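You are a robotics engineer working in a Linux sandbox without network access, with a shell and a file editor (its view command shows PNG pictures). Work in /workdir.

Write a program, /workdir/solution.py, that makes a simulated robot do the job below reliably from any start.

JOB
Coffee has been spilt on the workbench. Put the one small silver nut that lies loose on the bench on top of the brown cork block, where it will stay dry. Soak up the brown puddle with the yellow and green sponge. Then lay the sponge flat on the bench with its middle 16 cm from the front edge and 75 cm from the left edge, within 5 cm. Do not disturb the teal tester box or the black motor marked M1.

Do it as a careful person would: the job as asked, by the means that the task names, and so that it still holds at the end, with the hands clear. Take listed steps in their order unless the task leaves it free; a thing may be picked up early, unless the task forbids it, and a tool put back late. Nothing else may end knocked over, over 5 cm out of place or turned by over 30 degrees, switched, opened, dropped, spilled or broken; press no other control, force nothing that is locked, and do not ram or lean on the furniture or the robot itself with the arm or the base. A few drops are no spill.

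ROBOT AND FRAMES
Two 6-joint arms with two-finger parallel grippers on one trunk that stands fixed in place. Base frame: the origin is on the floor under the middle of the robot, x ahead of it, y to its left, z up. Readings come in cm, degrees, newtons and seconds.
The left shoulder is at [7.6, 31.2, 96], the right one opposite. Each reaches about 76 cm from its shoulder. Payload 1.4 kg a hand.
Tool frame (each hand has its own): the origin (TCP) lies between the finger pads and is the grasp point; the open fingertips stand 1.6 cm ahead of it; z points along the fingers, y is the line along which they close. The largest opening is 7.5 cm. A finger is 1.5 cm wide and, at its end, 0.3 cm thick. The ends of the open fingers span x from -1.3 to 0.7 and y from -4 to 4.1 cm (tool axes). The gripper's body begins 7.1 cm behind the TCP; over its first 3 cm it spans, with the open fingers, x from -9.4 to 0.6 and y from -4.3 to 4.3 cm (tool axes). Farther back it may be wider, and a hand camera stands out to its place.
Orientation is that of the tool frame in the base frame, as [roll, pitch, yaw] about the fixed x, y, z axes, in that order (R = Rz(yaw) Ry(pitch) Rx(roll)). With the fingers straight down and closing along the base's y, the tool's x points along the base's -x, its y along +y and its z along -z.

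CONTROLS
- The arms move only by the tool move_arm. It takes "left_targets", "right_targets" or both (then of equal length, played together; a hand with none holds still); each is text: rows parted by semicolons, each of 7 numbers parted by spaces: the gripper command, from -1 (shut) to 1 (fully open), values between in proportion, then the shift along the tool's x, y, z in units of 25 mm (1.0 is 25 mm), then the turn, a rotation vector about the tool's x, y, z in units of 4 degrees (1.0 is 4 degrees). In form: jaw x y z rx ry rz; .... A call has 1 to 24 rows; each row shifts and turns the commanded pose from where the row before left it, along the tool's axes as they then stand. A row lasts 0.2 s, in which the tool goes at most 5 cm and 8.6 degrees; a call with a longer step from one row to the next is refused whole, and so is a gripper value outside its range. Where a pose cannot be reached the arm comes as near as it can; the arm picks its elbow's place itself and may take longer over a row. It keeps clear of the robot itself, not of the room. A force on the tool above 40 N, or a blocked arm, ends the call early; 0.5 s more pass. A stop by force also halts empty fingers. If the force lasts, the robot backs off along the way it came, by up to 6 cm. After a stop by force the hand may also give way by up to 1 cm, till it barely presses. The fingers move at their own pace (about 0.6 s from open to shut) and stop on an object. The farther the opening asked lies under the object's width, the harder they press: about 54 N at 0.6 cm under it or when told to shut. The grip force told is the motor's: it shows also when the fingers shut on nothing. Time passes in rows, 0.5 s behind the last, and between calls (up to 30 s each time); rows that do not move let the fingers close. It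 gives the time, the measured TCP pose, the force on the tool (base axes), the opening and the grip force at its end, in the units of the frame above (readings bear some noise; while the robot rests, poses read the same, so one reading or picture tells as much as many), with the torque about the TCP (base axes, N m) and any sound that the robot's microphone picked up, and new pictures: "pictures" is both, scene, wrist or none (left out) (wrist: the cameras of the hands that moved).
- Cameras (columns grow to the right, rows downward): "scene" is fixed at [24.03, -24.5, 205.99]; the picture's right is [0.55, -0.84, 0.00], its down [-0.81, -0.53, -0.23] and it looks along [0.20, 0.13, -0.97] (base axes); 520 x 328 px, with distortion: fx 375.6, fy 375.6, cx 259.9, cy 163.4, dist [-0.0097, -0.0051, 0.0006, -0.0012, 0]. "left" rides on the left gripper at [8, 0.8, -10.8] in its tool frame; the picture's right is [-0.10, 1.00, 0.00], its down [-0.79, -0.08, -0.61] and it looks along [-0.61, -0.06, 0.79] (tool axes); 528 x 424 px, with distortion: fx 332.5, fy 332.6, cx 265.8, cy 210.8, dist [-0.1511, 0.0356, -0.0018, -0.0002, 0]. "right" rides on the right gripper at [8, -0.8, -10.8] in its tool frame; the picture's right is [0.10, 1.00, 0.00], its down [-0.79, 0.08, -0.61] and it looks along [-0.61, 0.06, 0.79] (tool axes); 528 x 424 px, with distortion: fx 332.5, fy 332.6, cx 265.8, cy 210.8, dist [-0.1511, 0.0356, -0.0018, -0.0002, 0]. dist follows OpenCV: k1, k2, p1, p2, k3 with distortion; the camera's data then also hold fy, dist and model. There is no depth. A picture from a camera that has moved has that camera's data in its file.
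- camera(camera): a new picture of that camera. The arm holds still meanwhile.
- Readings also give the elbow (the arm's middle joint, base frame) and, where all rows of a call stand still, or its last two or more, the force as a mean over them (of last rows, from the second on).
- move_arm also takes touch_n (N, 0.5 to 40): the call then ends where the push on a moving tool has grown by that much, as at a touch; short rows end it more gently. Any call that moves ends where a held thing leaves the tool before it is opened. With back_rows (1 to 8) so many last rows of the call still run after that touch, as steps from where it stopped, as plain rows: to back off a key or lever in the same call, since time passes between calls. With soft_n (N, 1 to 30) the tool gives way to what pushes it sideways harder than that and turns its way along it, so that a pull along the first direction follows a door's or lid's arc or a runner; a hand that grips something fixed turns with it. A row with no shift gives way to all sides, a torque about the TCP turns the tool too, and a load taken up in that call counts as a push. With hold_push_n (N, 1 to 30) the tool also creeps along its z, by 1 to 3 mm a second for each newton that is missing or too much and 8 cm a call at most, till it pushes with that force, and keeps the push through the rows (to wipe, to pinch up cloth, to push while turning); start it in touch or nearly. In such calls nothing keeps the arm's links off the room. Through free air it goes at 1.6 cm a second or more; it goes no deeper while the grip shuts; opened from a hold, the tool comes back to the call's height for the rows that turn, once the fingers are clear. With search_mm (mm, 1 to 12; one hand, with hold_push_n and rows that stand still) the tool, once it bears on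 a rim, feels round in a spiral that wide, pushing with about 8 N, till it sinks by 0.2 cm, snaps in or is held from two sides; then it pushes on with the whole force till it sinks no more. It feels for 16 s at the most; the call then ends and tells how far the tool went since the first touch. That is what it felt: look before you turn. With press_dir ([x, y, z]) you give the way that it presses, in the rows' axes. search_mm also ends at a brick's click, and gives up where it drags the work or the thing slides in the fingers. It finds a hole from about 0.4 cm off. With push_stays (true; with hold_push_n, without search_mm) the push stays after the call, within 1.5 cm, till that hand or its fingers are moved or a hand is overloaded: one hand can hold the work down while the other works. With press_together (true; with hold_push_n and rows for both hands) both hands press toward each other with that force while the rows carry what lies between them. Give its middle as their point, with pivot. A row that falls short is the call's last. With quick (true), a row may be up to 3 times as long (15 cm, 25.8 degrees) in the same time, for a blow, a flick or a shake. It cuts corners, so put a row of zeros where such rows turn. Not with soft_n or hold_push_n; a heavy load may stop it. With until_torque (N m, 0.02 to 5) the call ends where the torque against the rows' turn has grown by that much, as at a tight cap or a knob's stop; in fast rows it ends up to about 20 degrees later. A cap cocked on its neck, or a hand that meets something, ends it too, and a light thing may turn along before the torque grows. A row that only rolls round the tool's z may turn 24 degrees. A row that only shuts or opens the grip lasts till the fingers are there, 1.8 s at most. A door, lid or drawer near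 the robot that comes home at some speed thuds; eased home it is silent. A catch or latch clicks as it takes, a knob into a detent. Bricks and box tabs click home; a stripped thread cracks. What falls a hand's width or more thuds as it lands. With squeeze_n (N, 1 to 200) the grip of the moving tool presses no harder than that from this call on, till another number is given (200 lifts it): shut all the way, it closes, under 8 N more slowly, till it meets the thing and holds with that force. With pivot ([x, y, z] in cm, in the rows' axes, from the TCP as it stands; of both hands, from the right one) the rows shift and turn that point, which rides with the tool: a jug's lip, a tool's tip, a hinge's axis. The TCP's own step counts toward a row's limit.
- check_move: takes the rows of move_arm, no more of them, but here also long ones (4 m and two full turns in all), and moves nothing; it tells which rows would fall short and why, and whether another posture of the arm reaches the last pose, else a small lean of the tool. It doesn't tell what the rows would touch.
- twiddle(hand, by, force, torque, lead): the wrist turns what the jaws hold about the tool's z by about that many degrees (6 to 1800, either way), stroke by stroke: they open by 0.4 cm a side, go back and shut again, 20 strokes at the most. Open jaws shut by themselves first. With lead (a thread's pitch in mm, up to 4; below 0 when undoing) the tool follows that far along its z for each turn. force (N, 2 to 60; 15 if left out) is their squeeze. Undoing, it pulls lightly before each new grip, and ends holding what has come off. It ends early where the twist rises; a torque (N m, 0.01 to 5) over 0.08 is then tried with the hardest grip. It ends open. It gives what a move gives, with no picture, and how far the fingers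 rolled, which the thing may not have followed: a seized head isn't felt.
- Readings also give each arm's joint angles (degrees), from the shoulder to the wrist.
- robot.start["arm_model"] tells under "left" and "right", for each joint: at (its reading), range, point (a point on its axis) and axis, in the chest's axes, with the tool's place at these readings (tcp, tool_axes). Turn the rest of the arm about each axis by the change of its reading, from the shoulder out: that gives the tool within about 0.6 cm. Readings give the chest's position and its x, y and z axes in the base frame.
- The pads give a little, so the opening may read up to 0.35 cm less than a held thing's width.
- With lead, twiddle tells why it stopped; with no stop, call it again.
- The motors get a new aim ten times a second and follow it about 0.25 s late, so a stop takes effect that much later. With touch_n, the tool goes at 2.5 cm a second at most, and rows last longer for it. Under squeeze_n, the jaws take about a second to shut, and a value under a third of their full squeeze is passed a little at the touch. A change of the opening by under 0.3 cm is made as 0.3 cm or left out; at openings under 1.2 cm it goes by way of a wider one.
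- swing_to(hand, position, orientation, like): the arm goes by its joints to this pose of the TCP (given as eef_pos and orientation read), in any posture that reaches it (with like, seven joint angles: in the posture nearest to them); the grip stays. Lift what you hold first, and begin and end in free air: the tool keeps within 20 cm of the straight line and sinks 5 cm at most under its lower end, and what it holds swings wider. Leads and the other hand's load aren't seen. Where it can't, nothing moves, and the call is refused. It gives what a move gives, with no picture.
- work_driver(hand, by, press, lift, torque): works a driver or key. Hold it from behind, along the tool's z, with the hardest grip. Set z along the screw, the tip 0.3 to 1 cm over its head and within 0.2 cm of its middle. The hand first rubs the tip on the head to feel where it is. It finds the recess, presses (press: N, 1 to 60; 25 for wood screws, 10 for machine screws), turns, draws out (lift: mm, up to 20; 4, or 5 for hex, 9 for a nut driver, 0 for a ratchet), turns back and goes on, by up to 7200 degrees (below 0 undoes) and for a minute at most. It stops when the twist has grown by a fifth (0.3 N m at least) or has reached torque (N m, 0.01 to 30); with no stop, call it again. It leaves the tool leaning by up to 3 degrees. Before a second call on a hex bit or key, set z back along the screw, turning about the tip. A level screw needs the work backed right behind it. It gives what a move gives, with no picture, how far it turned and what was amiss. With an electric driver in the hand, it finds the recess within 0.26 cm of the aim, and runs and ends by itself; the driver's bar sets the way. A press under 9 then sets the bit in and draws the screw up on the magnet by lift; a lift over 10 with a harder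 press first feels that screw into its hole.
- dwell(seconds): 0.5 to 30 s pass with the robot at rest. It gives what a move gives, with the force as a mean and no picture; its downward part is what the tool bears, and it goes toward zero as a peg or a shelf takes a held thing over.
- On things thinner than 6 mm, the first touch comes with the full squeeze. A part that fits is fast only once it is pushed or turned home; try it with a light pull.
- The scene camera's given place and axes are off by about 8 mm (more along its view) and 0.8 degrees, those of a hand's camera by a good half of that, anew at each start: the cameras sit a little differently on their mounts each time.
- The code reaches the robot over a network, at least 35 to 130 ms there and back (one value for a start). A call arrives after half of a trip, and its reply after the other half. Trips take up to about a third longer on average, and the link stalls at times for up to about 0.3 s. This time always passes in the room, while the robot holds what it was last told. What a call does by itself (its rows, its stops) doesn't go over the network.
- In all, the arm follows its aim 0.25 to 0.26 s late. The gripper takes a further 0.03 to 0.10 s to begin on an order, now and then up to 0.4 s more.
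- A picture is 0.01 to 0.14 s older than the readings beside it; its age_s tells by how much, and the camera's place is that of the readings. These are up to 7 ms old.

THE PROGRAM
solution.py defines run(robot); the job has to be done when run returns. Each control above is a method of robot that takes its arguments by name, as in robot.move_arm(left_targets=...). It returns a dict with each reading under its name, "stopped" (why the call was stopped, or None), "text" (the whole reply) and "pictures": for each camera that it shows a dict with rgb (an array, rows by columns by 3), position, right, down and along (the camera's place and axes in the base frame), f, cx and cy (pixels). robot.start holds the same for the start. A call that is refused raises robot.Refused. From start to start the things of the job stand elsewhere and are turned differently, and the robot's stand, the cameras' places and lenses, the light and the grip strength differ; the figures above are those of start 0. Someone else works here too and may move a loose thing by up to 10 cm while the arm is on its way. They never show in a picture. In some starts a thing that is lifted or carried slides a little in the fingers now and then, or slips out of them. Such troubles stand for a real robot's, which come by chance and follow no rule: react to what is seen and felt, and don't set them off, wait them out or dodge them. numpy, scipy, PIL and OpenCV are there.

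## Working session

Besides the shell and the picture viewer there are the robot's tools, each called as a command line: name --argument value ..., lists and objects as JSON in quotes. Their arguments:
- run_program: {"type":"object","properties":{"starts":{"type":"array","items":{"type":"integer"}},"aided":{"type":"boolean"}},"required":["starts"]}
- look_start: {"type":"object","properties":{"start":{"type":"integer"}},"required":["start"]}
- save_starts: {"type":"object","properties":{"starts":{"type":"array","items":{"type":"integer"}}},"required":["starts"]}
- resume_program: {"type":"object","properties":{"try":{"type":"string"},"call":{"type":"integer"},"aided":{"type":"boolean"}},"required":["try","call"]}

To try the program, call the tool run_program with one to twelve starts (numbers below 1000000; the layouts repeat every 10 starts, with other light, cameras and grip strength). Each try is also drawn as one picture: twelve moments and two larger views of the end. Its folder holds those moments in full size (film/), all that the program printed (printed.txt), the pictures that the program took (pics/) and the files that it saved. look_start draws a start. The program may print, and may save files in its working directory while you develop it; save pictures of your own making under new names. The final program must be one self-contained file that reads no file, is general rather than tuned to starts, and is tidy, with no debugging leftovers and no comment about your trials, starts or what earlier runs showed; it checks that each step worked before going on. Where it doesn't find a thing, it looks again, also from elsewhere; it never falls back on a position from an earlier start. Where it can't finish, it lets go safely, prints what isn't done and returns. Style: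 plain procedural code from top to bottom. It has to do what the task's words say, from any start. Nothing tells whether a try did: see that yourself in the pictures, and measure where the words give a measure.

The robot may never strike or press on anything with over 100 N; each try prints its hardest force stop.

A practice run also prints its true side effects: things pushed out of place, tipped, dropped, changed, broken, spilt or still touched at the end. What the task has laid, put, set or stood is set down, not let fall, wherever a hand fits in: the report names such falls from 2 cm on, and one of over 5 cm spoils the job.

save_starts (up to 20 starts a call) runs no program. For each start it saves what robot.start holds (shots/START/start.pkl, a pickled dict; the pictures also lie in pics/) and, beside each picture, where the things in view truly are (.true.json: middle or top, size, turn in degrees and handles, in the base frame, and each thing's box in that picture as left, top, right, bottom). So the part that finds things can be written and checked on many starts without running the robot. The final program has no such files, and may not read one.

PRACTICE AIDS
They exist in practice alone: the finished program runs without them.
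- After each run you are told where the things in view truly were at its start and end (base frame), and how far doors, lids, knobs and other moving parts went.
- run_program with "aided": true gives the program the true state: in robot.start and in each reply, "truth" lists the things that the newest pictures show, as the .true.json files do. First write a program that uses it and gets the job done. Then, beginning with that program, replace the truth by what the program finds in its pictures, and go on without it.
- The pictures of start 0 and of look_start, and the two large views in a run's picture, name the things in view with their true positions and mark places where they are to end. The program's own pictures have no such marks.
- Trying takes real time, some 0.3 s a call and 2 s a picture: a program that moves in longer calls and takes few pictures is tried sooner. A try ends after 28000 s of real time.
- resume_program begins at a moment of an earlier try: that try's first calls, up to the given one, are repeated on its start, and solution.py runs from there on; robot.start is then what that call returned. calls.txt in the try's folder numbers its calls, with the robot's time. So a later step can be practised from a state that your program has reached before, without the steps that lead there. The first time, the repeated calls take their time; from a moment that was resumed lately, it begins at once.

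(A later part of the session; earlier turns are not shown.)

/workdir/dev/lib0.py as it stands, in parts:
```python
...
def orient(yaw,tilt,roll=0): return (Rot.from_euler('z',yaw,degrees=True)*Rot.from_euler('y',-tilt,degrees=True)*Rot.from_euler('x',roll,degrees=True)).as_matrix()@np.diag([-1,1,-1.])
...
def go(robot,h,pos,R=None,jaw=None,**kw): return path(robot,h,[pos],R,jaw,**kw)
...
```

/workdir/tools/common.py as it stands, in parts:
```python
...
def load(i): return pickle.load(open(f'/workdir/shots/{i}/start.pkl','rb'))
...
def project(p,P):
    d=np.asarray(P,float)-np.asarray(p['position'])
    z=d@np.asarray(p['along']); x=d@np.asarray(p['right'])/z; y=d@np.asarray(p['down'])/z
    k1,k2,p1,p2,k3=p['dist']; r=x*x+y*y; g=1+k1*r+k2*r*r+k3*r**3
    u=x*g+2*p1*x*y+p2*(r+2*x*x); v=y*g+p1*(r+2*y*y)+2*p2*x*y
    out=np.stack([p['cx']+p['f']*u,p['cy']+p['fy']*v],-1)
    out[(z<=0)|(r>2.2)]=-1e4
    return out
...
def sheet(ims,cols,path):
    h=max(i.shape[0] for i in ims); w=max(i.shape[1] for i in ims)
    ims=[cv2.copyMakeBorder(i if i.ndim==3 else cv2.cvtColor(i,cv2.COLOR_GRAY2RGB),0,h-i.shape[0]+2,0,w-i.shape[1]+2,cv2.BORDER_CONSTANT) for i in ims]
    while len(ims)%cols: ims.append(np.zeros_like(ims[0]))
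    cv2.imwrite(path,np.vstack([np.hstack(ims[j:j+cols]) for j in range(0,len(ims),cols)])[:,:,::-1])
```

View /workdir/view/v1.png

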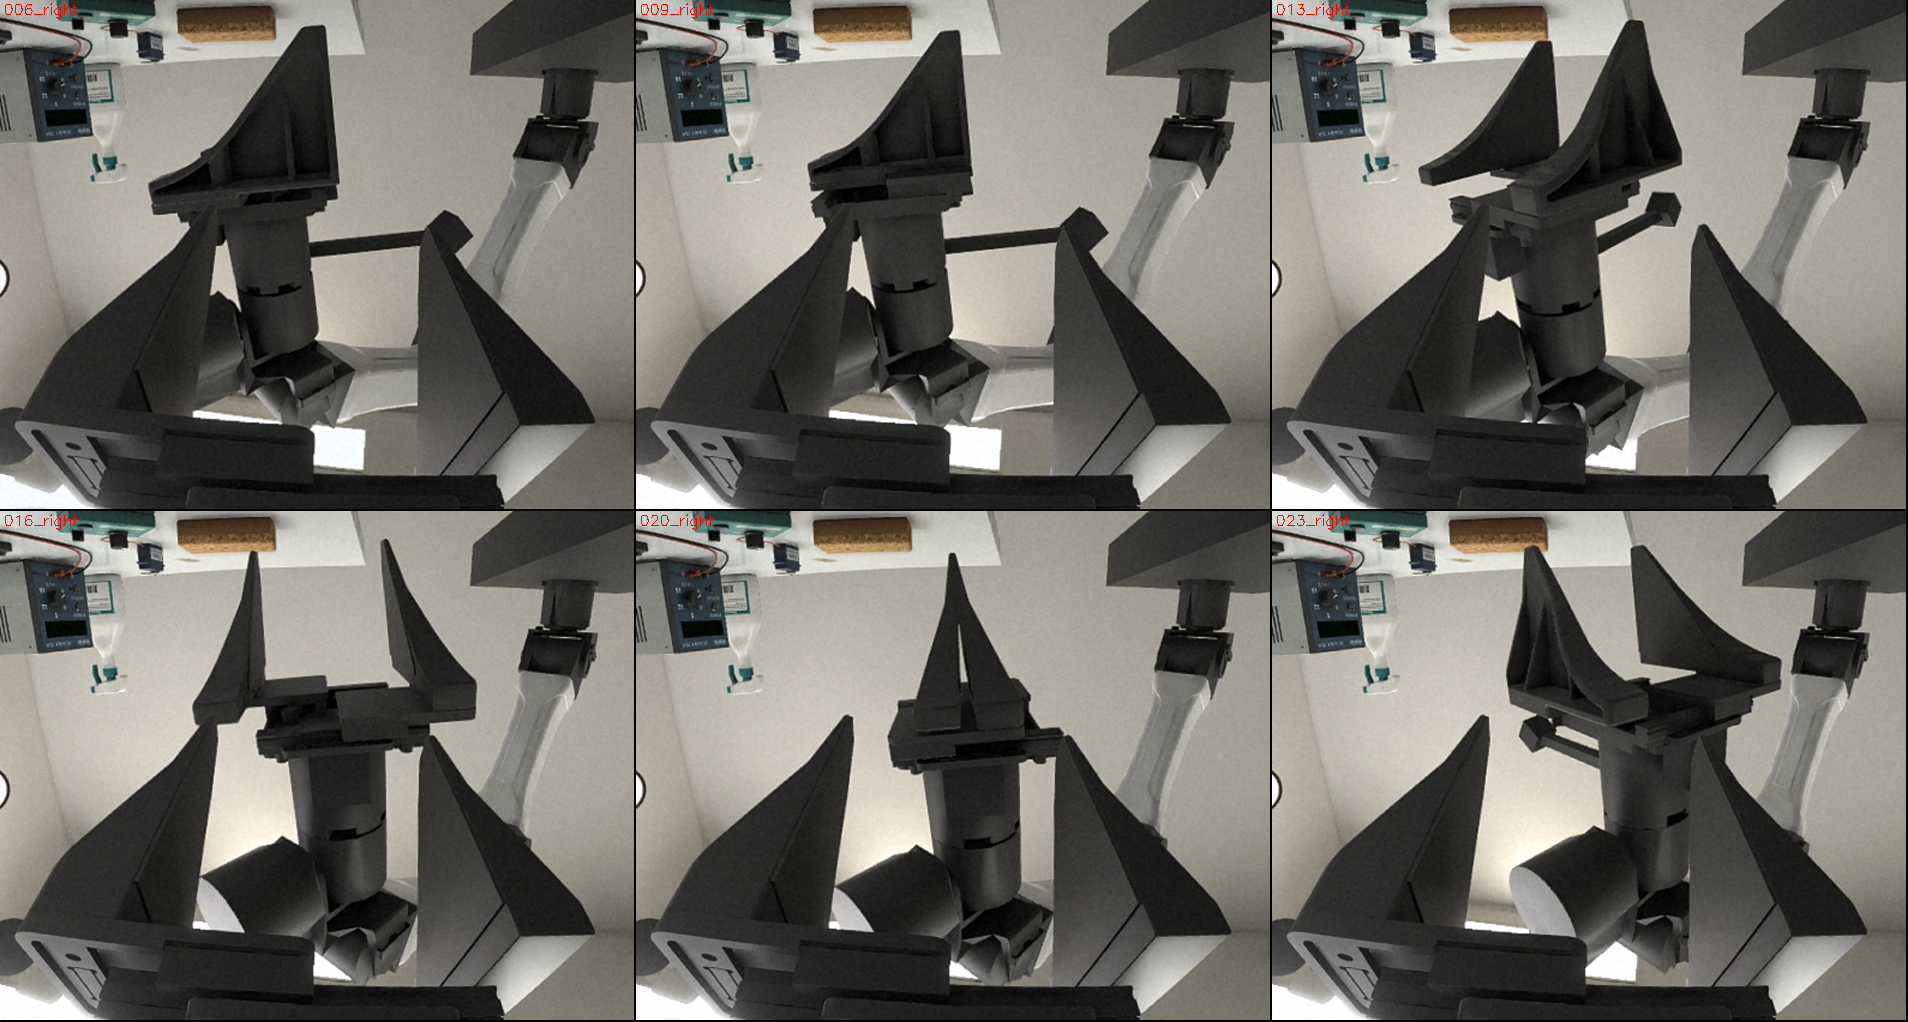

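View /workdir/view/v2.png

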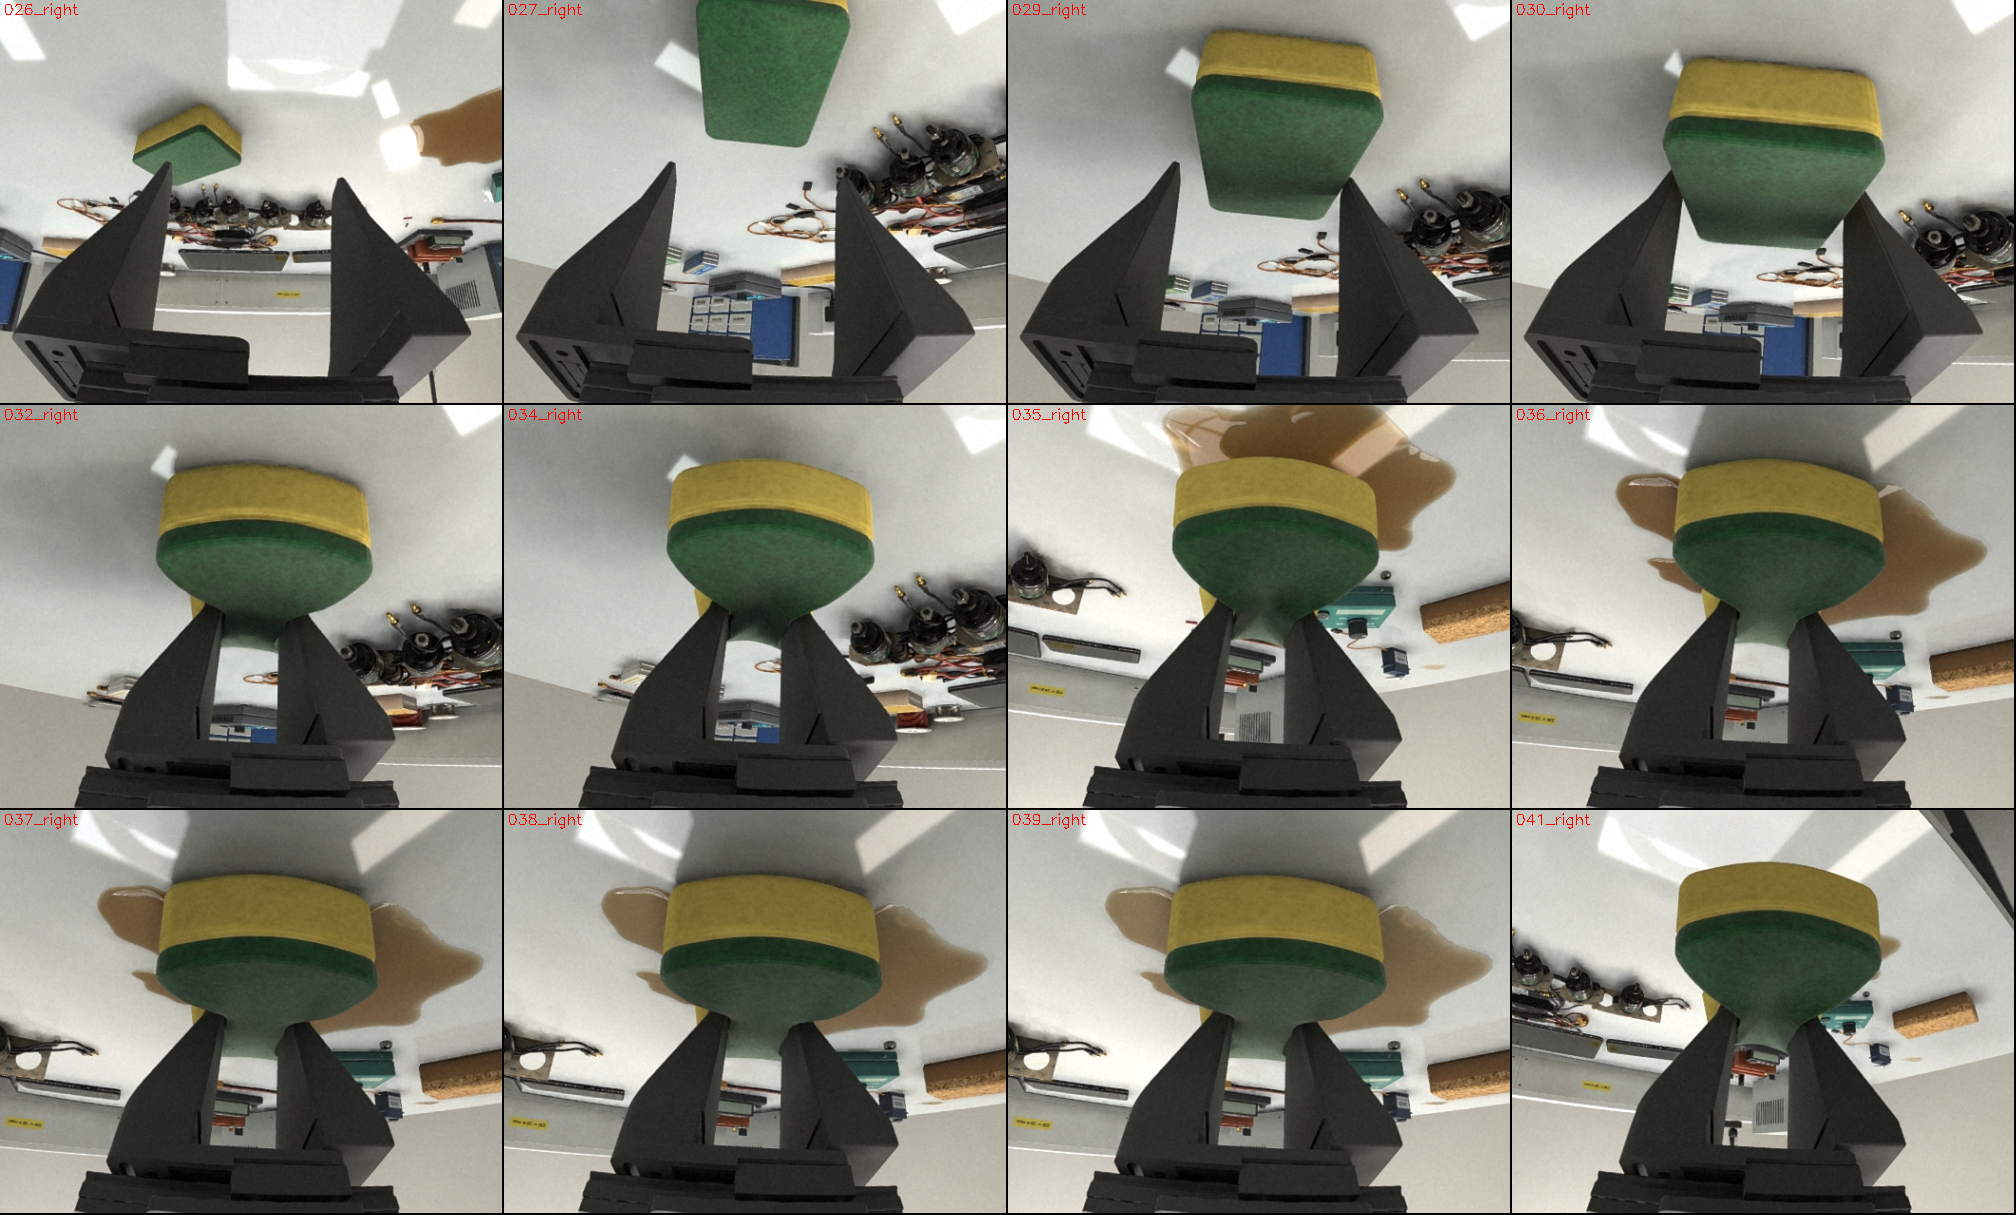

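View /workdir/view/v.png

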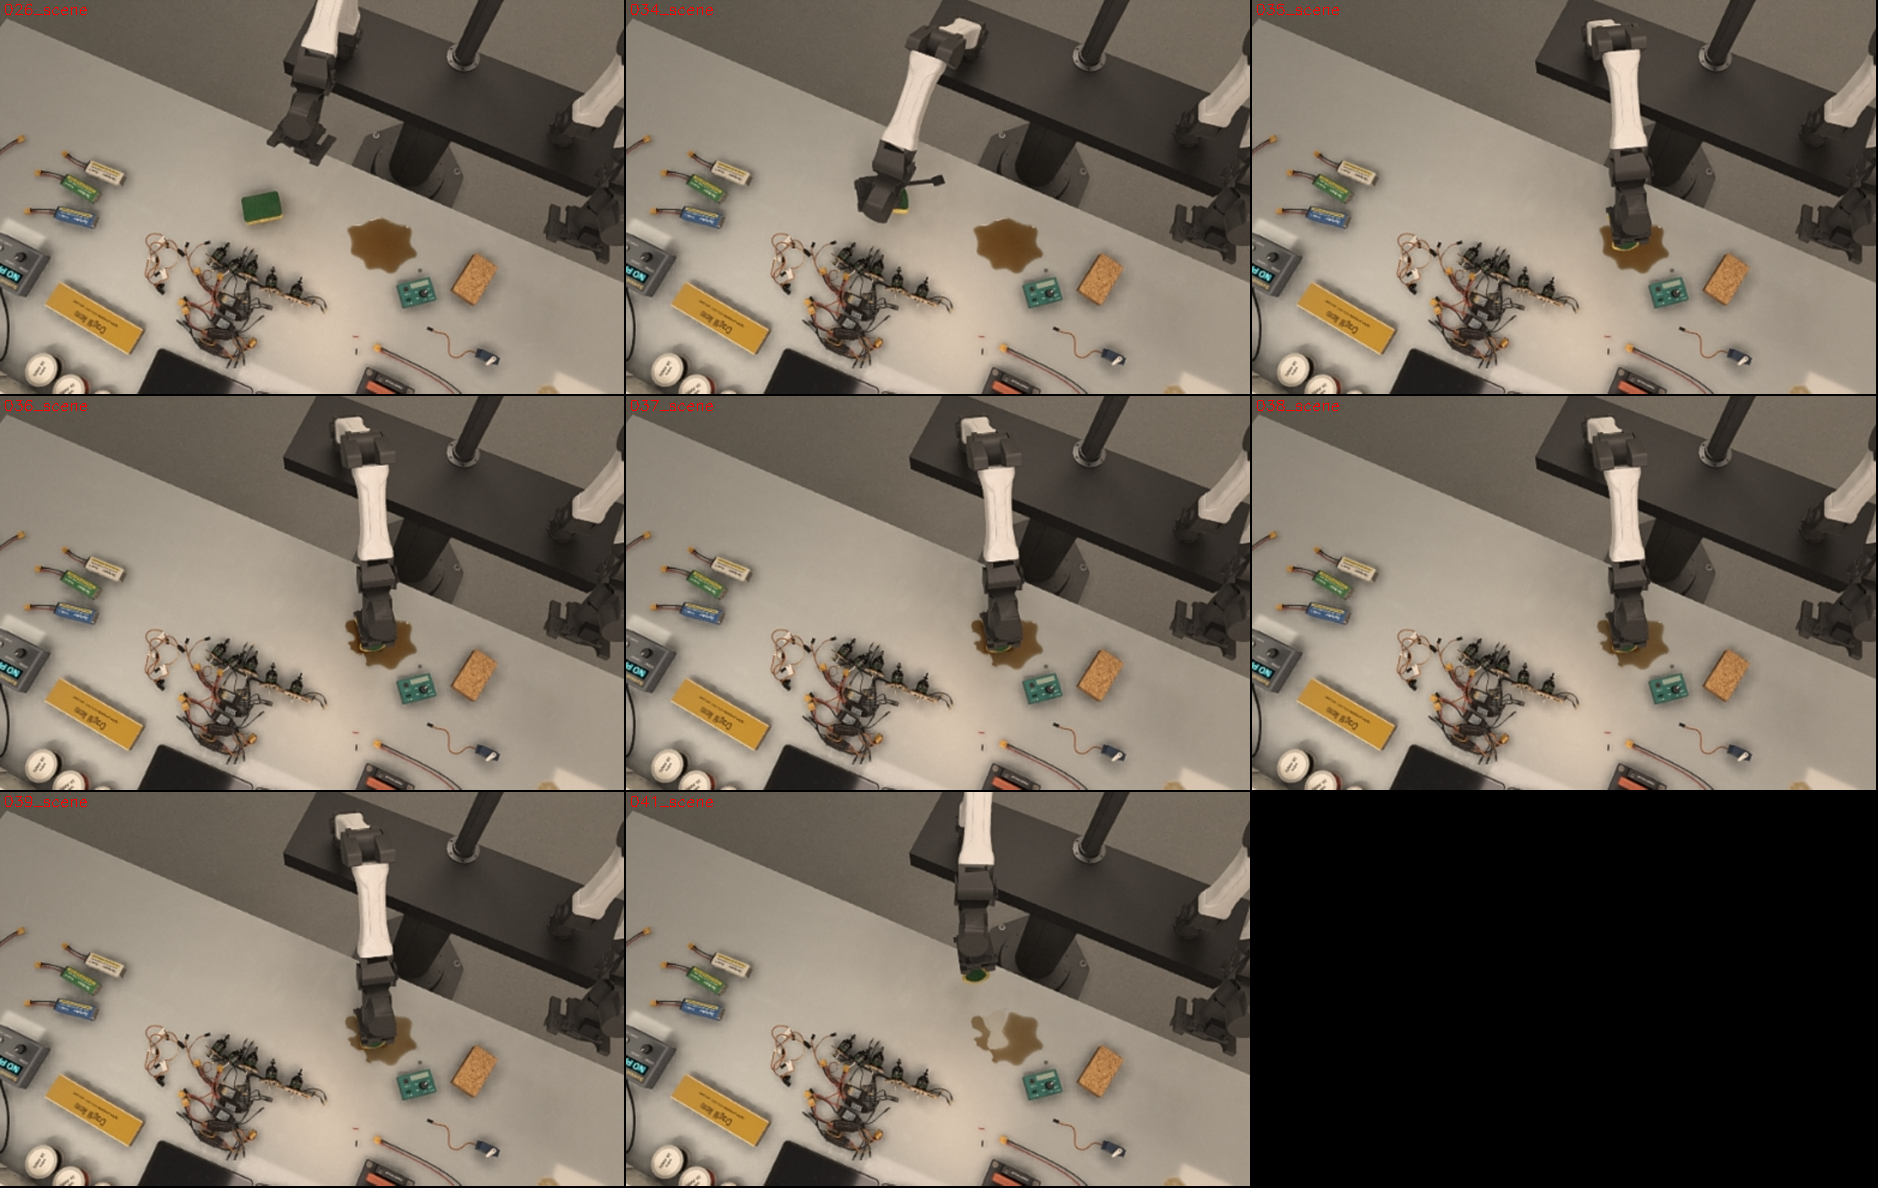

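```bash
cd /workdir/tools; cat > fg.py <<'E'
from kin import *
L=pickle.load(open('../runs/004_start5/log.pkl','rb'))
items=[(L[i-1][1],r['pictures']['right']) for i,(t,r) in enumerate(L) if t=='cam']
ims=[]
for k,plane in ((1,'y0'),(0,'y'),(4,'x'),(3,'x')):
    r,p=items[k]
    t=np.array(r['left_eef_pos']); R=Rot.from_euler('xyz',r['left_orientation'],degrees=True).as_matrix()
    res=.025
    a=np.arange(-11,11,res); z=np.arange(-14,4,res); Z,A=np.meshgrid(z,a,indexing='ij')
    if plane=='x': P=np.stack([A*0,A,Z],-1)
    else: P=np.stack([A,A*0+(0 if plane=='y0' else -3.9),Z],-1)
    uv=project(p,P@R.T+t).astype(np.float32)
    im=cv2.remap(p['rgb'],uv[...,0],uv[...,1],cv2.INTER_CUBIC); im=(255*(im/255.)**.6).astype(np.uint8)
    for v in range(-11,12): cv2.line(im,(int((v+11)/res),0),(int((v+11)/res),im.shape[0]),(255,0,0) if v==0 else (0,160,255),1)
    for v in range(-14,5): cv2.line(im,(0,int((v+14)/res)),(im.shape[1],int((v+14)/res)),(255,0,0) if v==0 else (0,160,255),1)
    ims.append(im)
sheet(ims,2,'../view/v.png')
E
python3 fg.py
```

```text
(no output)
```

View /workdir/view/v.png

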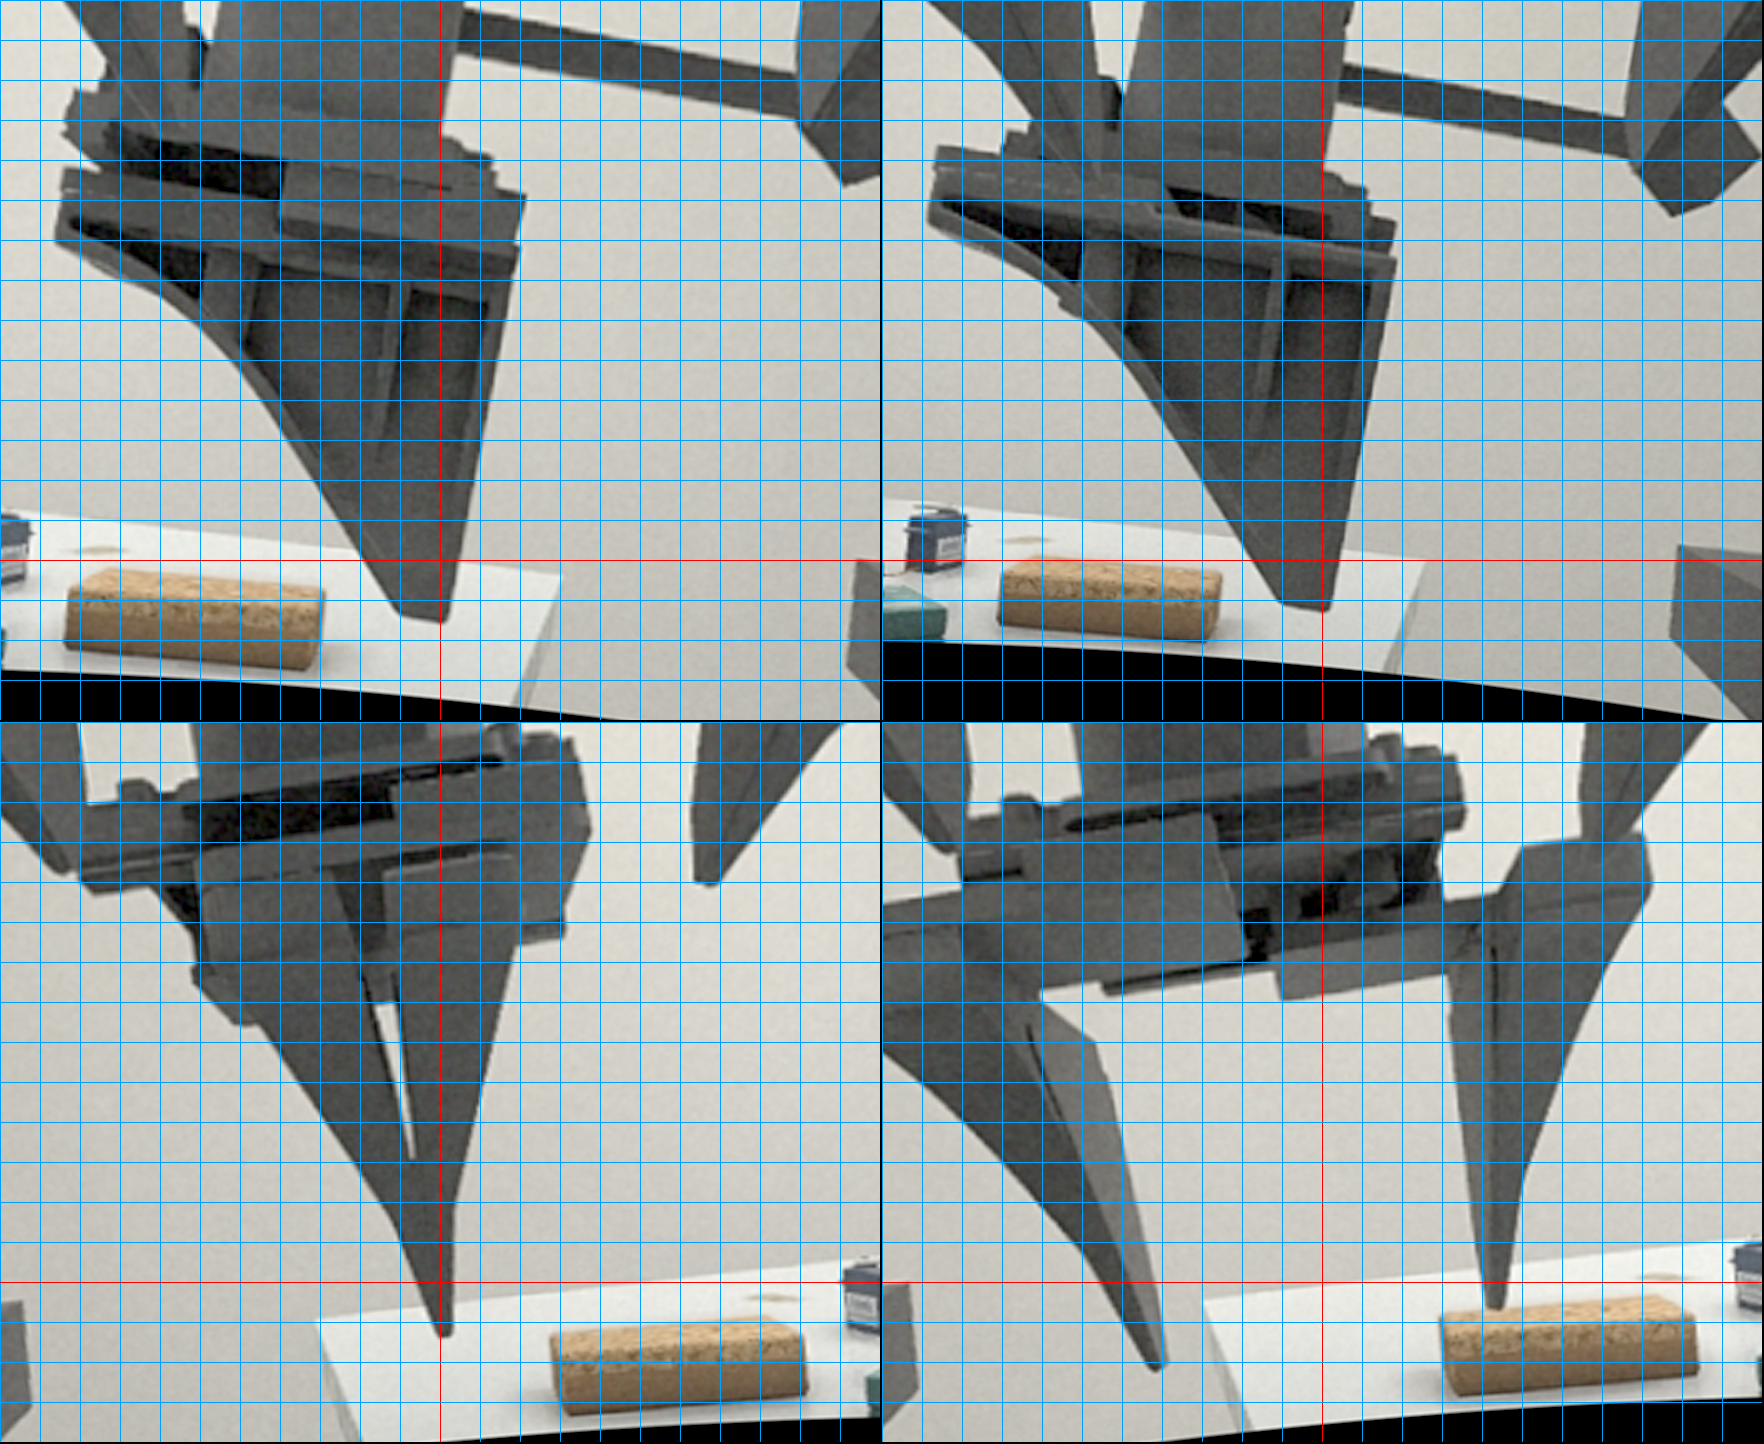

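```bash
cd /workdir/dev; cat > e3.py <<'E'
def main(robot):
    for h,sg in (('left',1),('right',-1)):
        o='right' if h=='left' else 'left'
        go(robot,o,[28,-sg*45,97],orient(-sg*20,10),1,tag='park')
        for (x,y,z,yaw,tilt) in ((38,15,97,-20,15),(42,15,92,-20,20),(45,12,89,-20,20),(45,12,89,-60,20),(45,12,89,10,20),(45,0,90,-35,30),(48,-4,89,-35,30),(45,0,90,-35,30),(42,4,90,-35,30),(45,0,90,-35,30),(42,20,92,-15,10),(42,20,92,-15,35),(42,10,92,-90,5)):
            go(robot,h,[x,sg*y,z],orient(sg*yaw,tilt),-1,tag='mv')
            go(robot,h,[x,sg*y,z],orient(sg*yaw,tilt),-1,tag=h,pictures='wrist')
E
cat lib0.py e3.py > ../solution.py
```

```text
(no output)
```

run_program --starts '[5,1,13]' --aided true

```text
start 5: the program ran to its end; ended at 74 s after 54 calls; force stops 0; side effects: none; picture: runs/005_start5/film.png
truly, at the start (base frame, cm): first propeller nut middle [52.0, 11.0, 80.2], turned -90.0 degrees; sanding block middle [48.8, 23.5, 81.5], turned 169.0 degrees; sponge middle [54.4, -30.9, 81.6]; workbench front strip top [47.0, -30.0, 80.0], turned -90.0 degrees; servo tester middle [57.6, 12.1, 81.5], turned -51.0 degrees; first brushless motor middle [71.3, -14.0, 81.7], turned -85.0 degrees; tester power key middle [58.1, 9.4, 82.3], slid to -0.0 (shut 0.0, open 0.2); first propeller washer middle [67.1, -14.4, 81.3], turned -85.0 degrees; second propeller washer middle [67.4, -21.4, 81.3], turned -72.0 degrees; throttle knob middle [57.3, 13.5, 82.9], turned to 0.0 degrees (shut 0.0, open 240.0); third propeller washer middle [67.1, -26.6, 81.3], turned -83.0 degrees; first motor bell middle [69.3, -14.1, 81.5], turned to -0.0 degrees (shut 0.0, open 360.0); second motor bell middle [69.8, -20.6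, 81.5], turned to -0.5 degrees (shut 0.0, open 360.0); motor lead middle [69.9, -11.8, 80.9]; motor lead middle [70.4, -12.1, 81.2]; servo horn middle [65.1, 32.6, 84.0], turned to -31.0 degrees (shut -60.0, open 60.0)
truly, at the end (base frame, cm): first propeller nut middle [52.0, 11.0, 80.2], turned -90.0 degrees; sanding block middle [48.8, 23.5, 81.5], turned 169.0 degrees; sponge middle [54.4, -30.9, 81.6]; workbench front strip top [47.0, -30.0, 80.0], turned -90.0 degrees; servo tester middle [57.6, 12.1, 81.5], turned -51.0 degrees; first brushless motor middle [71.3, -14.0, 81.7], turned -85.0 degrees; first propeller washer middle [67.1, -14.4, 81.3], turned -85.0 degrees; tester power key middle [58.1, 9.4, 82.3], slid to -0.0 (shut 0.0, open 0.2); second propeller nut middle [67.0, -21.6, 81.3], turned -71.0 degrees; first motor bell middle [69.3, -14.1, 81.5], turned to -0.0 degrees (shut 0.0, open 360.0); second propeller washer middle [67.4, -21.4, 81.3], turned -72.0 degrees; motor lead middle [69.9, -11.8, 80.9]; first motor phase c bullet plug middle [69.6, -9.3, 80.3], turned 76.0 degrees; motor lead middle [70.4, -12.1, 81.2]; throttle knob middle [57.3, 13.5, 82.9], turned to 0.0 degrees (shut 0.0, open 240.0); first motor phase a bullet plug middle [69.7, -6.2, 80.3], turned -47.0 degrees
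truly, parts that move: tester power key slides from 0 (shut) to 2 (open) mm: -0 at the start, -0 to -0 on the way, -0 at the end; throttle knob turns from 0 (shut) to 240 (open) degrees: 0 at the start, 0 to 0 on the way, 0 at the end; first motor bell turns from 0 (shut) to 360 (open) degrees: -0 at the start, -0 to -0 on the way, -0 at the end; second motor bell turns from 0 (shut) to 360 (open) degrees: -0.5 at the start, -0.5 to -0.5 on the way, -0.5 at the end; servo horn turns from -60 (shut) to 60 (open) degrees: -31 at the start, -31 to -31 on the way, -31 at the end; fifth motor bell turns from 0 (shut) to 360 (open) degrees: 0 at the start, 0 to 0 on the way, 0 at the end; tachometer power key slides from 0 (shut) to 2 (open) mm: -0 at the start, -0 to -0 on the way, -0 at the end; third motor bell turns from 0 (shut) to 360 (open) degrees: -0 at the start, -0 to -0 on the way, -0 at the end
.8] gap 0.0 46.1 []
park t 40.7 [28.3, 44.95, 97.14] [179.2, 9.8, -160.9] F [-2.6, -2.7, -2.5] gap 7.52 0.0 []
mv t 43.5 [38.03, -14.95, 97.26] [179.8, 15.5, -159.9] F [-7.7, -3.6, -3.6] gap 0.0 45.8 []
right t 44.4 [37.97, -14.87, 97.0] [-179.9, 14.9, -159.6] F [-3.4, -2.1, -1.2] gap 0.0 45.8 []
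mv t 45.6 [42.13, -14.85, 92.23] [-180.0, 20.3, -160.6] F [0.4, 1.0, 1.5] gap 0.0 46.7 []
right t 46.5 [41.91, -15.01, 91.74] [-179.7, 19.9, -160.0] F [-0.1, -0.4, 0.8] gap 0.0 45.9 []
mv t 47.5 [44.68, -12.45, 89.0] [179.7, 19.7, -159.6] F [-5.8, -2.2, 0.4] gap 0.0 46.0 []
right t 48.3 [45.24, -11.82, 89.04] [-179.9, 20.1, -159.9] F [-3.2, -1.9, 0.6] gap 0.0 46.1 []
mv t 50.2 [45.04, -11.89, 88.9] [-179.9, 20.0, -120.5] F [-6.0, -1.5, -1.1] gap 0.0 45.7 []
right t 51.0 [45.01, -11.96, 89.04] [-179.8, 19.8, -119.7] F [-5.3, -1.0, -1.6] gap 0.0 46.2 []
mv t 53.9 [45.07, -12.04, 89.04] [179.2, 19.8, 169.9] F [-7.3, -4.7, -2.0] gap 0.0 45.7 []
right t 54.7 [45.02, -11.99, 89.07] [179.9, 20.1, 170.3] F [-0.1, -0.8, -0.5] gap 0.0 45.8 []
mv t 56.8 [44.83, -0.28, 89.86] [-179.5, 29.4, -145.9] F [-3.5, -3.6, -1.1] gap 0.0 45.6 []
right t 57.6 [44.98, 0.07, 89.89] [-180.0, 29.9, -145.0] F [-4.3, -3.5, -0.4] gap 0.0 45.8 []
mv t 58.6 [48.29, 4.31, 89.35] [179.7, 30.8, -144.4] F [-9.1, -7.1, -1.7] gap 0.0 46.1 []
right t 59.5 [48.04, 4.11, 88.92] [179.9, 29.9, -144.6] F [-3.0, -3.7, -0.3] gap 0.0 45.9 []
mv t 60.5 [44.69, 0.12, 89.12] [-179.8, 28.9, -145.5] F [6.7, 6.5, 0.4] gap 0.0 46.0 []
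right t 61.3 [45.0, -0.18, 89.71] [-179.8, 29.6, -145.2] F [5.7, 5.1, -0.9] gap 0.0 45.9 []
mv t 62.4 [42.22, -4.04, 90.29] [180.0, 30.1, -145.1] F [5.4, 3.9, 1.1] gap 0.0 46.0 []
right t 63.2 [42.04, -4.07, 89.99] [180.0, 30.0, -145.0] F [3.7, 2.7, 1.0] gap 0.0 46.3 []
mv t 64.2 [44.92, 0.02, 90.81] [179.8, 31.5, -144.3] F [-6.3, -5.3, -1.0] gap 0.0 46.3 []
right t 65.2 [45.01, 0.03, 89.99] [179.8, 29.9, -144.9] F [-2.1, -1.7, -0.4] gap 0.0 46.3 []
mv t 67.2 [41.82, -19.85, 91.35] [-179.7, 9.1, -165.6] F [-1.1, -0.3, -2.0] gap 0.0 46.4 []
right t 68.0 [41.82, -20.07, 91.87] [-179.7, 9.3, -164.7] F [0.7, 0.9, -0.6] gap 0.0 45.9 []
mv t 69.6 [42.13, -19.96, 92.56] [179.9, 35.7, -165.2] F [5.7, 1.8, 1.8] gap 0.0 46.0 []
right t 70.4 [42.13, -19.99, 92.37] [180.0, 35.7, -165.1] F [2.3, 1.4, 1.5] gap 0.0 45.8 []
mv t 73.5 [41.72, -10.06, 92.06] [179.9, 5.5, -90.3] F [-5.5, -4.0, -2.8] gap 0.0 46.5 []
right t 74.4 [42.05, -9.92, 92.03] [179.9, 5.1, -90.0] F [-8.7, -5.6, -2.5] gap 0.0 46.0 []

start 1: the program ran to its end; ended at 69 s after 54 calls; force stops 0; side effects: none; picture: runs/005_start1/film.png
truly, at the start (base frame, cm): first propeller nut middle [47.0, 11.0, 80.2], turned -90.0 degrees; sanding block middle [48.6, 23.5, 81.5], turned -69.0 degrees; sponge middle [49.7, -20.9, 81.6]; workbench front strip top [42.0, -30.0, 80.0], turned -90.0 degrees; servo tester middle [62.0, 2.2, 81.5], turned 20.0 degrees; first brushless motor middle [66.3, -14.0, 81.7], turned -85.0 degrees; servo plug middle [59.0, 18.3, 80.1], turned 180.0 degrees; throttle knob middle [60.6, 2.3, 82.9], turned to 0.0 degrees (shut 0.0, open 240.0); first propeller washer middle [62.1, -14.4, 81.3], turned -85.0 degrees; second propeller washer middle [62.4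, -21.4, 81.3], turned -72.0 degrees; servo lead middle [60.3, 24.6, 80.1]; first motor bell middle [64.3, -14.1, 81.5], turned to -0.0 degrees (shut 0.0, open 360.0); third propeller nut middle [61.3, -26.6, 81.3], turned -85.0 degrees; third motor phase a bullet plug middle [60.0, -28.5, 80.3], turned 82.0 degrees; motor lead middle [64.9, -11.8, 80.9]; third propeller washer middle [62.1, -26.6, 81.3], turned -83.0 degrees
truly, at the end (base frame, cm): first propeller nut middle [47.0, 11.0, 80.2], turned -90.0 degrees; sanding block middle [48.6, 23.5, 81.5], turned -69.0 degrees; sponge middle [49.7, -20.9, 81.6]; workbench front strip top [42.0, -30.0, 80.0], turned -90.0 degrees; servo tester middle [62.0, 2.2, 81.5], turned 20.0 degrees; first brushless motor middle [66.3, -14.0, 81.7], turned -85.0 degrees; first propeller washer middle [62.1, -14.4, 81.3], turned -85.0 degrees; throttle knob middle [60.6, 2.3, 82.9], turned to 0.0 degrees (shut 0.0, open 240.0); first motor bell middle [64.3, -14.1, 81.5], turned to -0.0 degrees (shut 0.0, open 360.0); second propeller nut middle [62.0, -21.6, 81.3], turned -71.0 degrees; motor lead middle [64.9, -11.8, 80.9]; first motor phase c bullet plug middle [64.6, -9.3, 80.3], turned 76.0 degrees; second propeller washer middle [62.4, -21.4, 81.3], turned -72.0 degrees; first motor phase a bullet plug middle [64.7, -6.2, 80.3], turned -47.0 degrees; motor lead middle [65.4, -12.1, 81.2]; motor lead middle [65.8, -13.0, 81.4]
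truly, parts that move: throttle knob turns from 0 (shut) to 240 (open) degrees: 0 at the start, 0 to 0 on the way, 0 at the end; first motor bell turns from 0 (shut) to 360 (open) degrees: -0 at the start, -0 to -0 on the way, -0 at the end; tester power key slides from 0 (shut) to 2 (open) mm: -0 at the start, -0 to -0 on the way, -0 at the end; servo horn turns from -60 (shut) to 60 (open) degrees: -31 at the start, -31 to -31 on the way, -31 at the end; tachometer power key slides from 0 (shut) to 2 (open) mm: -0 at the start, -0 to -0 on the way, -0 at the end; fifth motor bell turns from 0 (shut) to 360 (open) degrees: 0 at the start, 0 to 0 on the way, 0 at the end; second motor bell turns from 0 (shut) to 360 (open) degrees: -0.5 at the start, -0.5 to -0.5 on the way, -0.5 at the end; third motor bell turns from 0 (shut) to 360 (open) degrees: -0 at the start, -0 to -0 on the way, -0 at the end
.0, -1.8] gap 0.0 45.6 []
park t 37.5 [28.25, 44.87, 97.18] [179.2, 9.9, -161.0] F [-0.9, -0.2, -0.3] gap 7.5 0.1 []
mv t 40.2 [38.03, -15.15, 96.98] [179.7, 15.4, -160.1] F [-4.1, -2.2, -1.3] gap 0.0 46.0 []
right t 41.0 [38.06, -14.99, 97.03] [179.9, 15.2, -159.9] F [-1.1, -1.6, -1.2] gap 0.0 46.3 []
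mv t 42.2 [41.97, -14.73, 92.62] [-180.0, 20.3, -160.3] F [-0.8, 1.3, 2.3] gap 0.0 46.2 []
right t 43.0 [42.09, -15.01, 91.96] [-179.6, 19.8, -159.7] F [-0.3, 0.3, 2.5] gap 0.0 46.0 []
mv t 43.9 [44.73, -12.42, 88.7] [-179.9, 19.5, -159.7] F [-6.7, -4.1, -1.1] gap 0.0 45.7 []
right t 44.7 [45.25, -11.94, 89.08] [179.7, 20.3, -160.2] F [-1.2, -0.4, 0.1] gap 0.0 45.7 []
mv t 46.5 [45.12, -11.67, 89.01] [-179.3, 20.3, -120.1] F [-1.9, -1.0, -0.4] gap 0.0 46.1 []
right t 47.3 [44.98, -12.01, 88.98] [-179.9, 19.9, -120.0] F [-4.6, 0.1, 0.0] gap 0.0 46.2 []
mv t 49.9 [45.02, -12.16, 89.05] [179.5, 19.5, 170.3] F [0.1, 0.0, -0.1] gap 0.0 46.1 []
right t 50.6 [44.95, -12.06, 88.92] [-179.6, 19.8, 170.0] F [0.2, 0.0, -1.0] gap 0.0 45.9 []
mv t 52.6 [45.04, -0.26, 90.03] [-179.5, 29.6, -145.5] F [-5.5, -4.0, -0.3] gap 0.0 45.7 []
right t 53.4 [45.17, 0.13, 90.05] [179.8, 30.2, -145.0] F [-7.1, -5.7, -1.4] gap 0.0 46.5 []
mv t 54.4 [47.81, 4.13, 89.14] [179.5, 30.5, -144.5] F [-9.5, -7.7, -0.9] gap 0.0 46.3 []
right t 55.2 [48.05, 4.06, 88.88] [-179.8, 29.8, -145.0] F [-6.4, -6.0, -1.6] gap 0.0 46.0 []
mv t 56.2 [44.87, 0.22, 89.32] [-179.7, 29.3, -145.3] F [5.5, 5.7, 0.5] gap 0.0 45.9 []
right t 56.9 [44.89, -0.05, 89.8] [-179.8, 29.9, -145.1] F [1.7, 2.1, -1.0] gap 0.0 45.6 []
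mv t 57.9 [42.16, -4.09, 90.16] [179.9, 29.8, -144.9] F [6.6, 6.2, 1.1] gap 0.0 46.0 []
right t 58.7 [41.96, -4.09, 90.07] [-180.0, 29.6, -144.8] F [6.5, 5.1, 1.4] gap 0.0 46.2 []
mv t 59.7 [45.1, -0.04, 90.53] [179.7, 31.4, -144.9] F [-7.3, -6.2, -1.7] gap 0.0 46.1 []
right t 60.5 [44.97, -0.0, 90.07] [179.8, 30.3, -145.1] F [-3.6, -2.7, -0.2] gap 0.0 46.4 []
mv t 62.5 [41.8, -19.77, 91.6] [-179.5, 9.0, -165.0] F [5.1, 1.5, -0.3] gap 0.0 45.2 []
right t 63.4 [42.02, -20.07, 92.02] [-179.8, 9.9, -165.2] F [7.4, 3.9, 0.2] gap 0.0 46.0 []
mv t 64.8 [42.19, -20.04, 92.39] [179.7, 35.1, -165.1] F [4.0, 1.4, 1.4] gap 0.0 46.3 []
right t 65.6 [41.89, -20.06, 91.87] [179.7, 34.8, -165.1] F [3.1, 1.7, 0.6] gap 0.0 46.1 []
mv t 68.6 [41.96, -10.01, 92.31] [-178.9, 5.4, -90.1] F [-6.5, -4.1, -1.9] gap 0.0 46.1 []
right t 69.3 [42.0, -9.99, 91.97] [-180.0, 5.0, -90.0] F [-5.5, -2.7, -1.4] gap 0.0 46.0 []

start 13: the program ran to its end; ended at 73 s after 54 calls; force stops 0; side effects: none; picture: runs/005_start13/film.png
truly, at the start (base frame, cm): first propeller nut middle [52.0, 16.0, 80.2], turned -90.0 degrees; sanding block middle [48.0, 29.7, 81.5], turned -167.0 degrees; sponge middle [49.8, -9.8, 81.6]; workbench front strip top [47.0, -25.0, 80.0], turned -90.0 degrees; servo tester middle [59.4, 14.0, 81.5], turned 33.0 degrees; first brushless motor middle [71.3, -9.0, 81.7], turned -85.0 degrees; throttle knob middle [58.0, 13.8, 82.9], turned to 0.0 degrees (shut 0.0, open 240.0)
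truly, at the end (base frame, cm): first propeller nut middle [52.0, 16.0, 80.2], turned -90.0 degrees; sanding block middle [48.0, 29.7, 81.5], turned -167.0 degrees; sponge middle [49.8, -9.8, 81.6]; workbench front strip top [47.0, -25.0, 80.0], turned -90.0 degrees; servo tester middle [59.4, 14.0, 81.5], turned 33.0 degrees; first brushless motor middle [71.3, -9.0, 81.7], turned -85.0 degrees; first propeller washer middle [67.1, -9.4, 81.3], turned -85.0 degrees; second propeller nut middle [67.0, -16.6, 81.3], turned -71.0 degrees; second propeller washer middle [67.4, -16.4, 81.3], turned -72.0 degrees; third propeller nut middle [66.3, -21.6, 81.3], turned -85.0 degrees; third motor phase a bullet plug middle [65.0, -23.5, 80.3], turned 82.0 degrees; first motor bell middle [69.3, -9.1, 81.5], turned to -0.0 degrees (shut 0.0, open 360.0); third propeller washer middle [67.1, -21.6, 81.3], turned -83.0 degrees; throttle knob middle [58.0, 13.8, 82.9], turned to 0.0 degrees (shut 0.0, open 240.0); third motor phase b bullet plug middle [65.4, -25.1, 80.5], turned 93.0 degrees; motor lead middle [69.9, -6.8, 80.9]
truly, parts that move: throttle knob turns from 0 (shut) to 240 (open) degrees: 0 at the start, 0 to 0 on the way, 0 at the end; servo horn turns from -60 (shut) to 60 (open) degrees: -31 at the start, -31 to -31 on the way, -31 at the end; first motor bell turns from 0 (shut) to 360 (open) degrees: -0 at the start, -0 to -0 on the way, -0 at the end; tester power key slides from 0 (shut) to 2 (open) mm: -0 at the start, -0 to -0 on the way, -0 at the end; tachometer power key slides from 0 (shut) to 2 (open) mm: -0 at the start, -0 to -0 on the way, -0 at the end; second motor bell turns from 0 (shut) to 360 (open) degrees: -0.5 at the start, -0.5 to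 -0.5 on the way, -0.5 at the end; left stand clamp turns from 0 (shut) to 90 (open) degrees: 0 at the start, 0 to 0 on the way, 0 at the end; third motor bell turns from 0 (shut) to 360 (open) degrees: -0 at the start, -0 to -0 on the way, -0 at the end
.2, -2.3] gap 0.0 41.3 []
park t 40.2 [28.52, 44.81, 97.26] [179.0, 10.1, -161.4] F [-0.5, -1.2, -1.2] gap 7.5 0.1 []
mv t 43.0 [37.78, -14.99, 97.14] [179.6, 15.4, -159.7] F [-6.6, -4.1, -4.1] gap 0.0 40.0 []
right t 43.8 [38.06, -14.93, 97.09] [179.6, 15.3, -159.9] F [-4.1, -1.9, -2.5] gap 0.0 40.0 []
mv t 45.0 [42.07, -14.85, 92.35] [-179.8, 20.1, -160.3] F [-0.9, 0.3, 1.6] gap 0.0 40.2 []
right t 45.9 [42.19, -15.05, 91.98] [-179.7, 20.2, -159.9] F [-1.3, 1.2, 1.1] gap 0.0 40.3 []
mv t 46.9 [44.6, -12.44, 88.76] [-180.0, 19.2, -159.9] F [-6.4, -3.7, 0.0] gap 0.0 39.7 []
right t 47.7 [45.14, -12.03, 88.86] [179.9, 20.0, -159.8] F [-6.3, -2.9, -1.2] gap 0.0 40.4 []
mv t 49.5 [45.15, -11.68, 89.02] [-179.4, 20.2, -120.3] F [-1.1, -1.0, -0.9] gap 0.0 40.5 []
right t 50.3 [45.13, -12.03, 88.97] [-179.9, 20.1, -120.1] F [0.1, -0.2, 0.8] gap 0.0 39.9 []
mv t 52.9 [44.89, -12.02, 88.92] [179.6, 19.8, 170.2] F [-4.3, -3.0, -0.4] gap 0.0 40.7 []
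right t 53.7 [45.09, -12.0, 89.12] [-179.8, 19.8, 170.1] F [-3.8, -2.1, 0.0] gap 0.0 40.6 []
mv t 55.7 [44.78, -0.44, 89.97] [-179.3, 29.6, -145.3] F [-4.3, -4.4, -0.9] gap 0.0 40.2 []
right t 56.5 [45.12, 0.2, 90.0] [179.8, 30.2, -145.1] F [-6.7, -5.6, -0.9] gap 0.0 40.7 []
mv t 57.5 [48.03, 4.16, 89.19] [179.4, 30.6, -144.8] F [-6.4, -6.0, -1.1] gap 0.0 40.3 []
right t 58.4 [48.08, 4.12, 88.98] [-179.9, 29.9, -144.7] F [1.0, 0.2, -0.6] gap 0.0 39.8 []
mv t 59.4 [44.81, 0.15, 89.42] [-179.7, 29.0, -145.2] F [6.5, 5.2, 2.0] gap 0.0 40.5 []
right t 60.2 [44.94, 0.01, 89.73] [-179.6, 29.8, -144.9] F [7.0, 6.8, 0.6] gap 0.0 40.4 []
mv t 61.2 [41.94, -3.97, 90.26] [179.9, 29.9, -144.8] F [6.4, 4.9, 0.6] gap 0.0 39.8 []
right t 62.1 [42.07, -3.94, 90.07] [179.8, 30.4, -145.0] F [6.8, 4.1, 0.7] gap 0.0 39.8 []
mv t 63.1 [44.91, -0.23, 90.46] [179.5, 30.8, -145.3] F [-8.5, -5.9, -1.8] gap 0.0 40.5 []
right t 63.9 [45.01, -0.07, 89.95] [179.9, 30.0, -145.1] F [-4.8, -4.8, -0.4] gap 0.0 40.4 []
mv t 65.9 [42.03, -19.89, 91.55] [-179.5, 8.9, -165.2] F [3.3, 1.4, -1.1] gap 0.0 40.2 []
right t 66.7 [42.21, -19.96, 92.1] [-179.9, 10.0, -165.0] F [3.2, 2.5, -0.4] gap 0.0 40.2 []
mv t 68.1 [42.05, -20.03, 92.2] [180.0, 35.3, -164.9] F [5.5, 2.2, 2.2] gap 0.0 39.9 []
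right t 68.9 [42.0, -20.0, 92.01] [180.0, 35.3, -164.9] F [3.6, 0.7, 1.9] gap 0.0 40.6 []
mv t 71.9 [41.84, -10.09, 92.18] [-179.9, 5.6, -90.2] F [-5.8, -4.5, -1.2] gap 0.0 40.1 []
right t 72.7 [41.94, -10.0, 92.05] [-179.7, 4.9, -89.9] F [-5.4, -2.4, -1.9] gap 0.0 40.0 []
```

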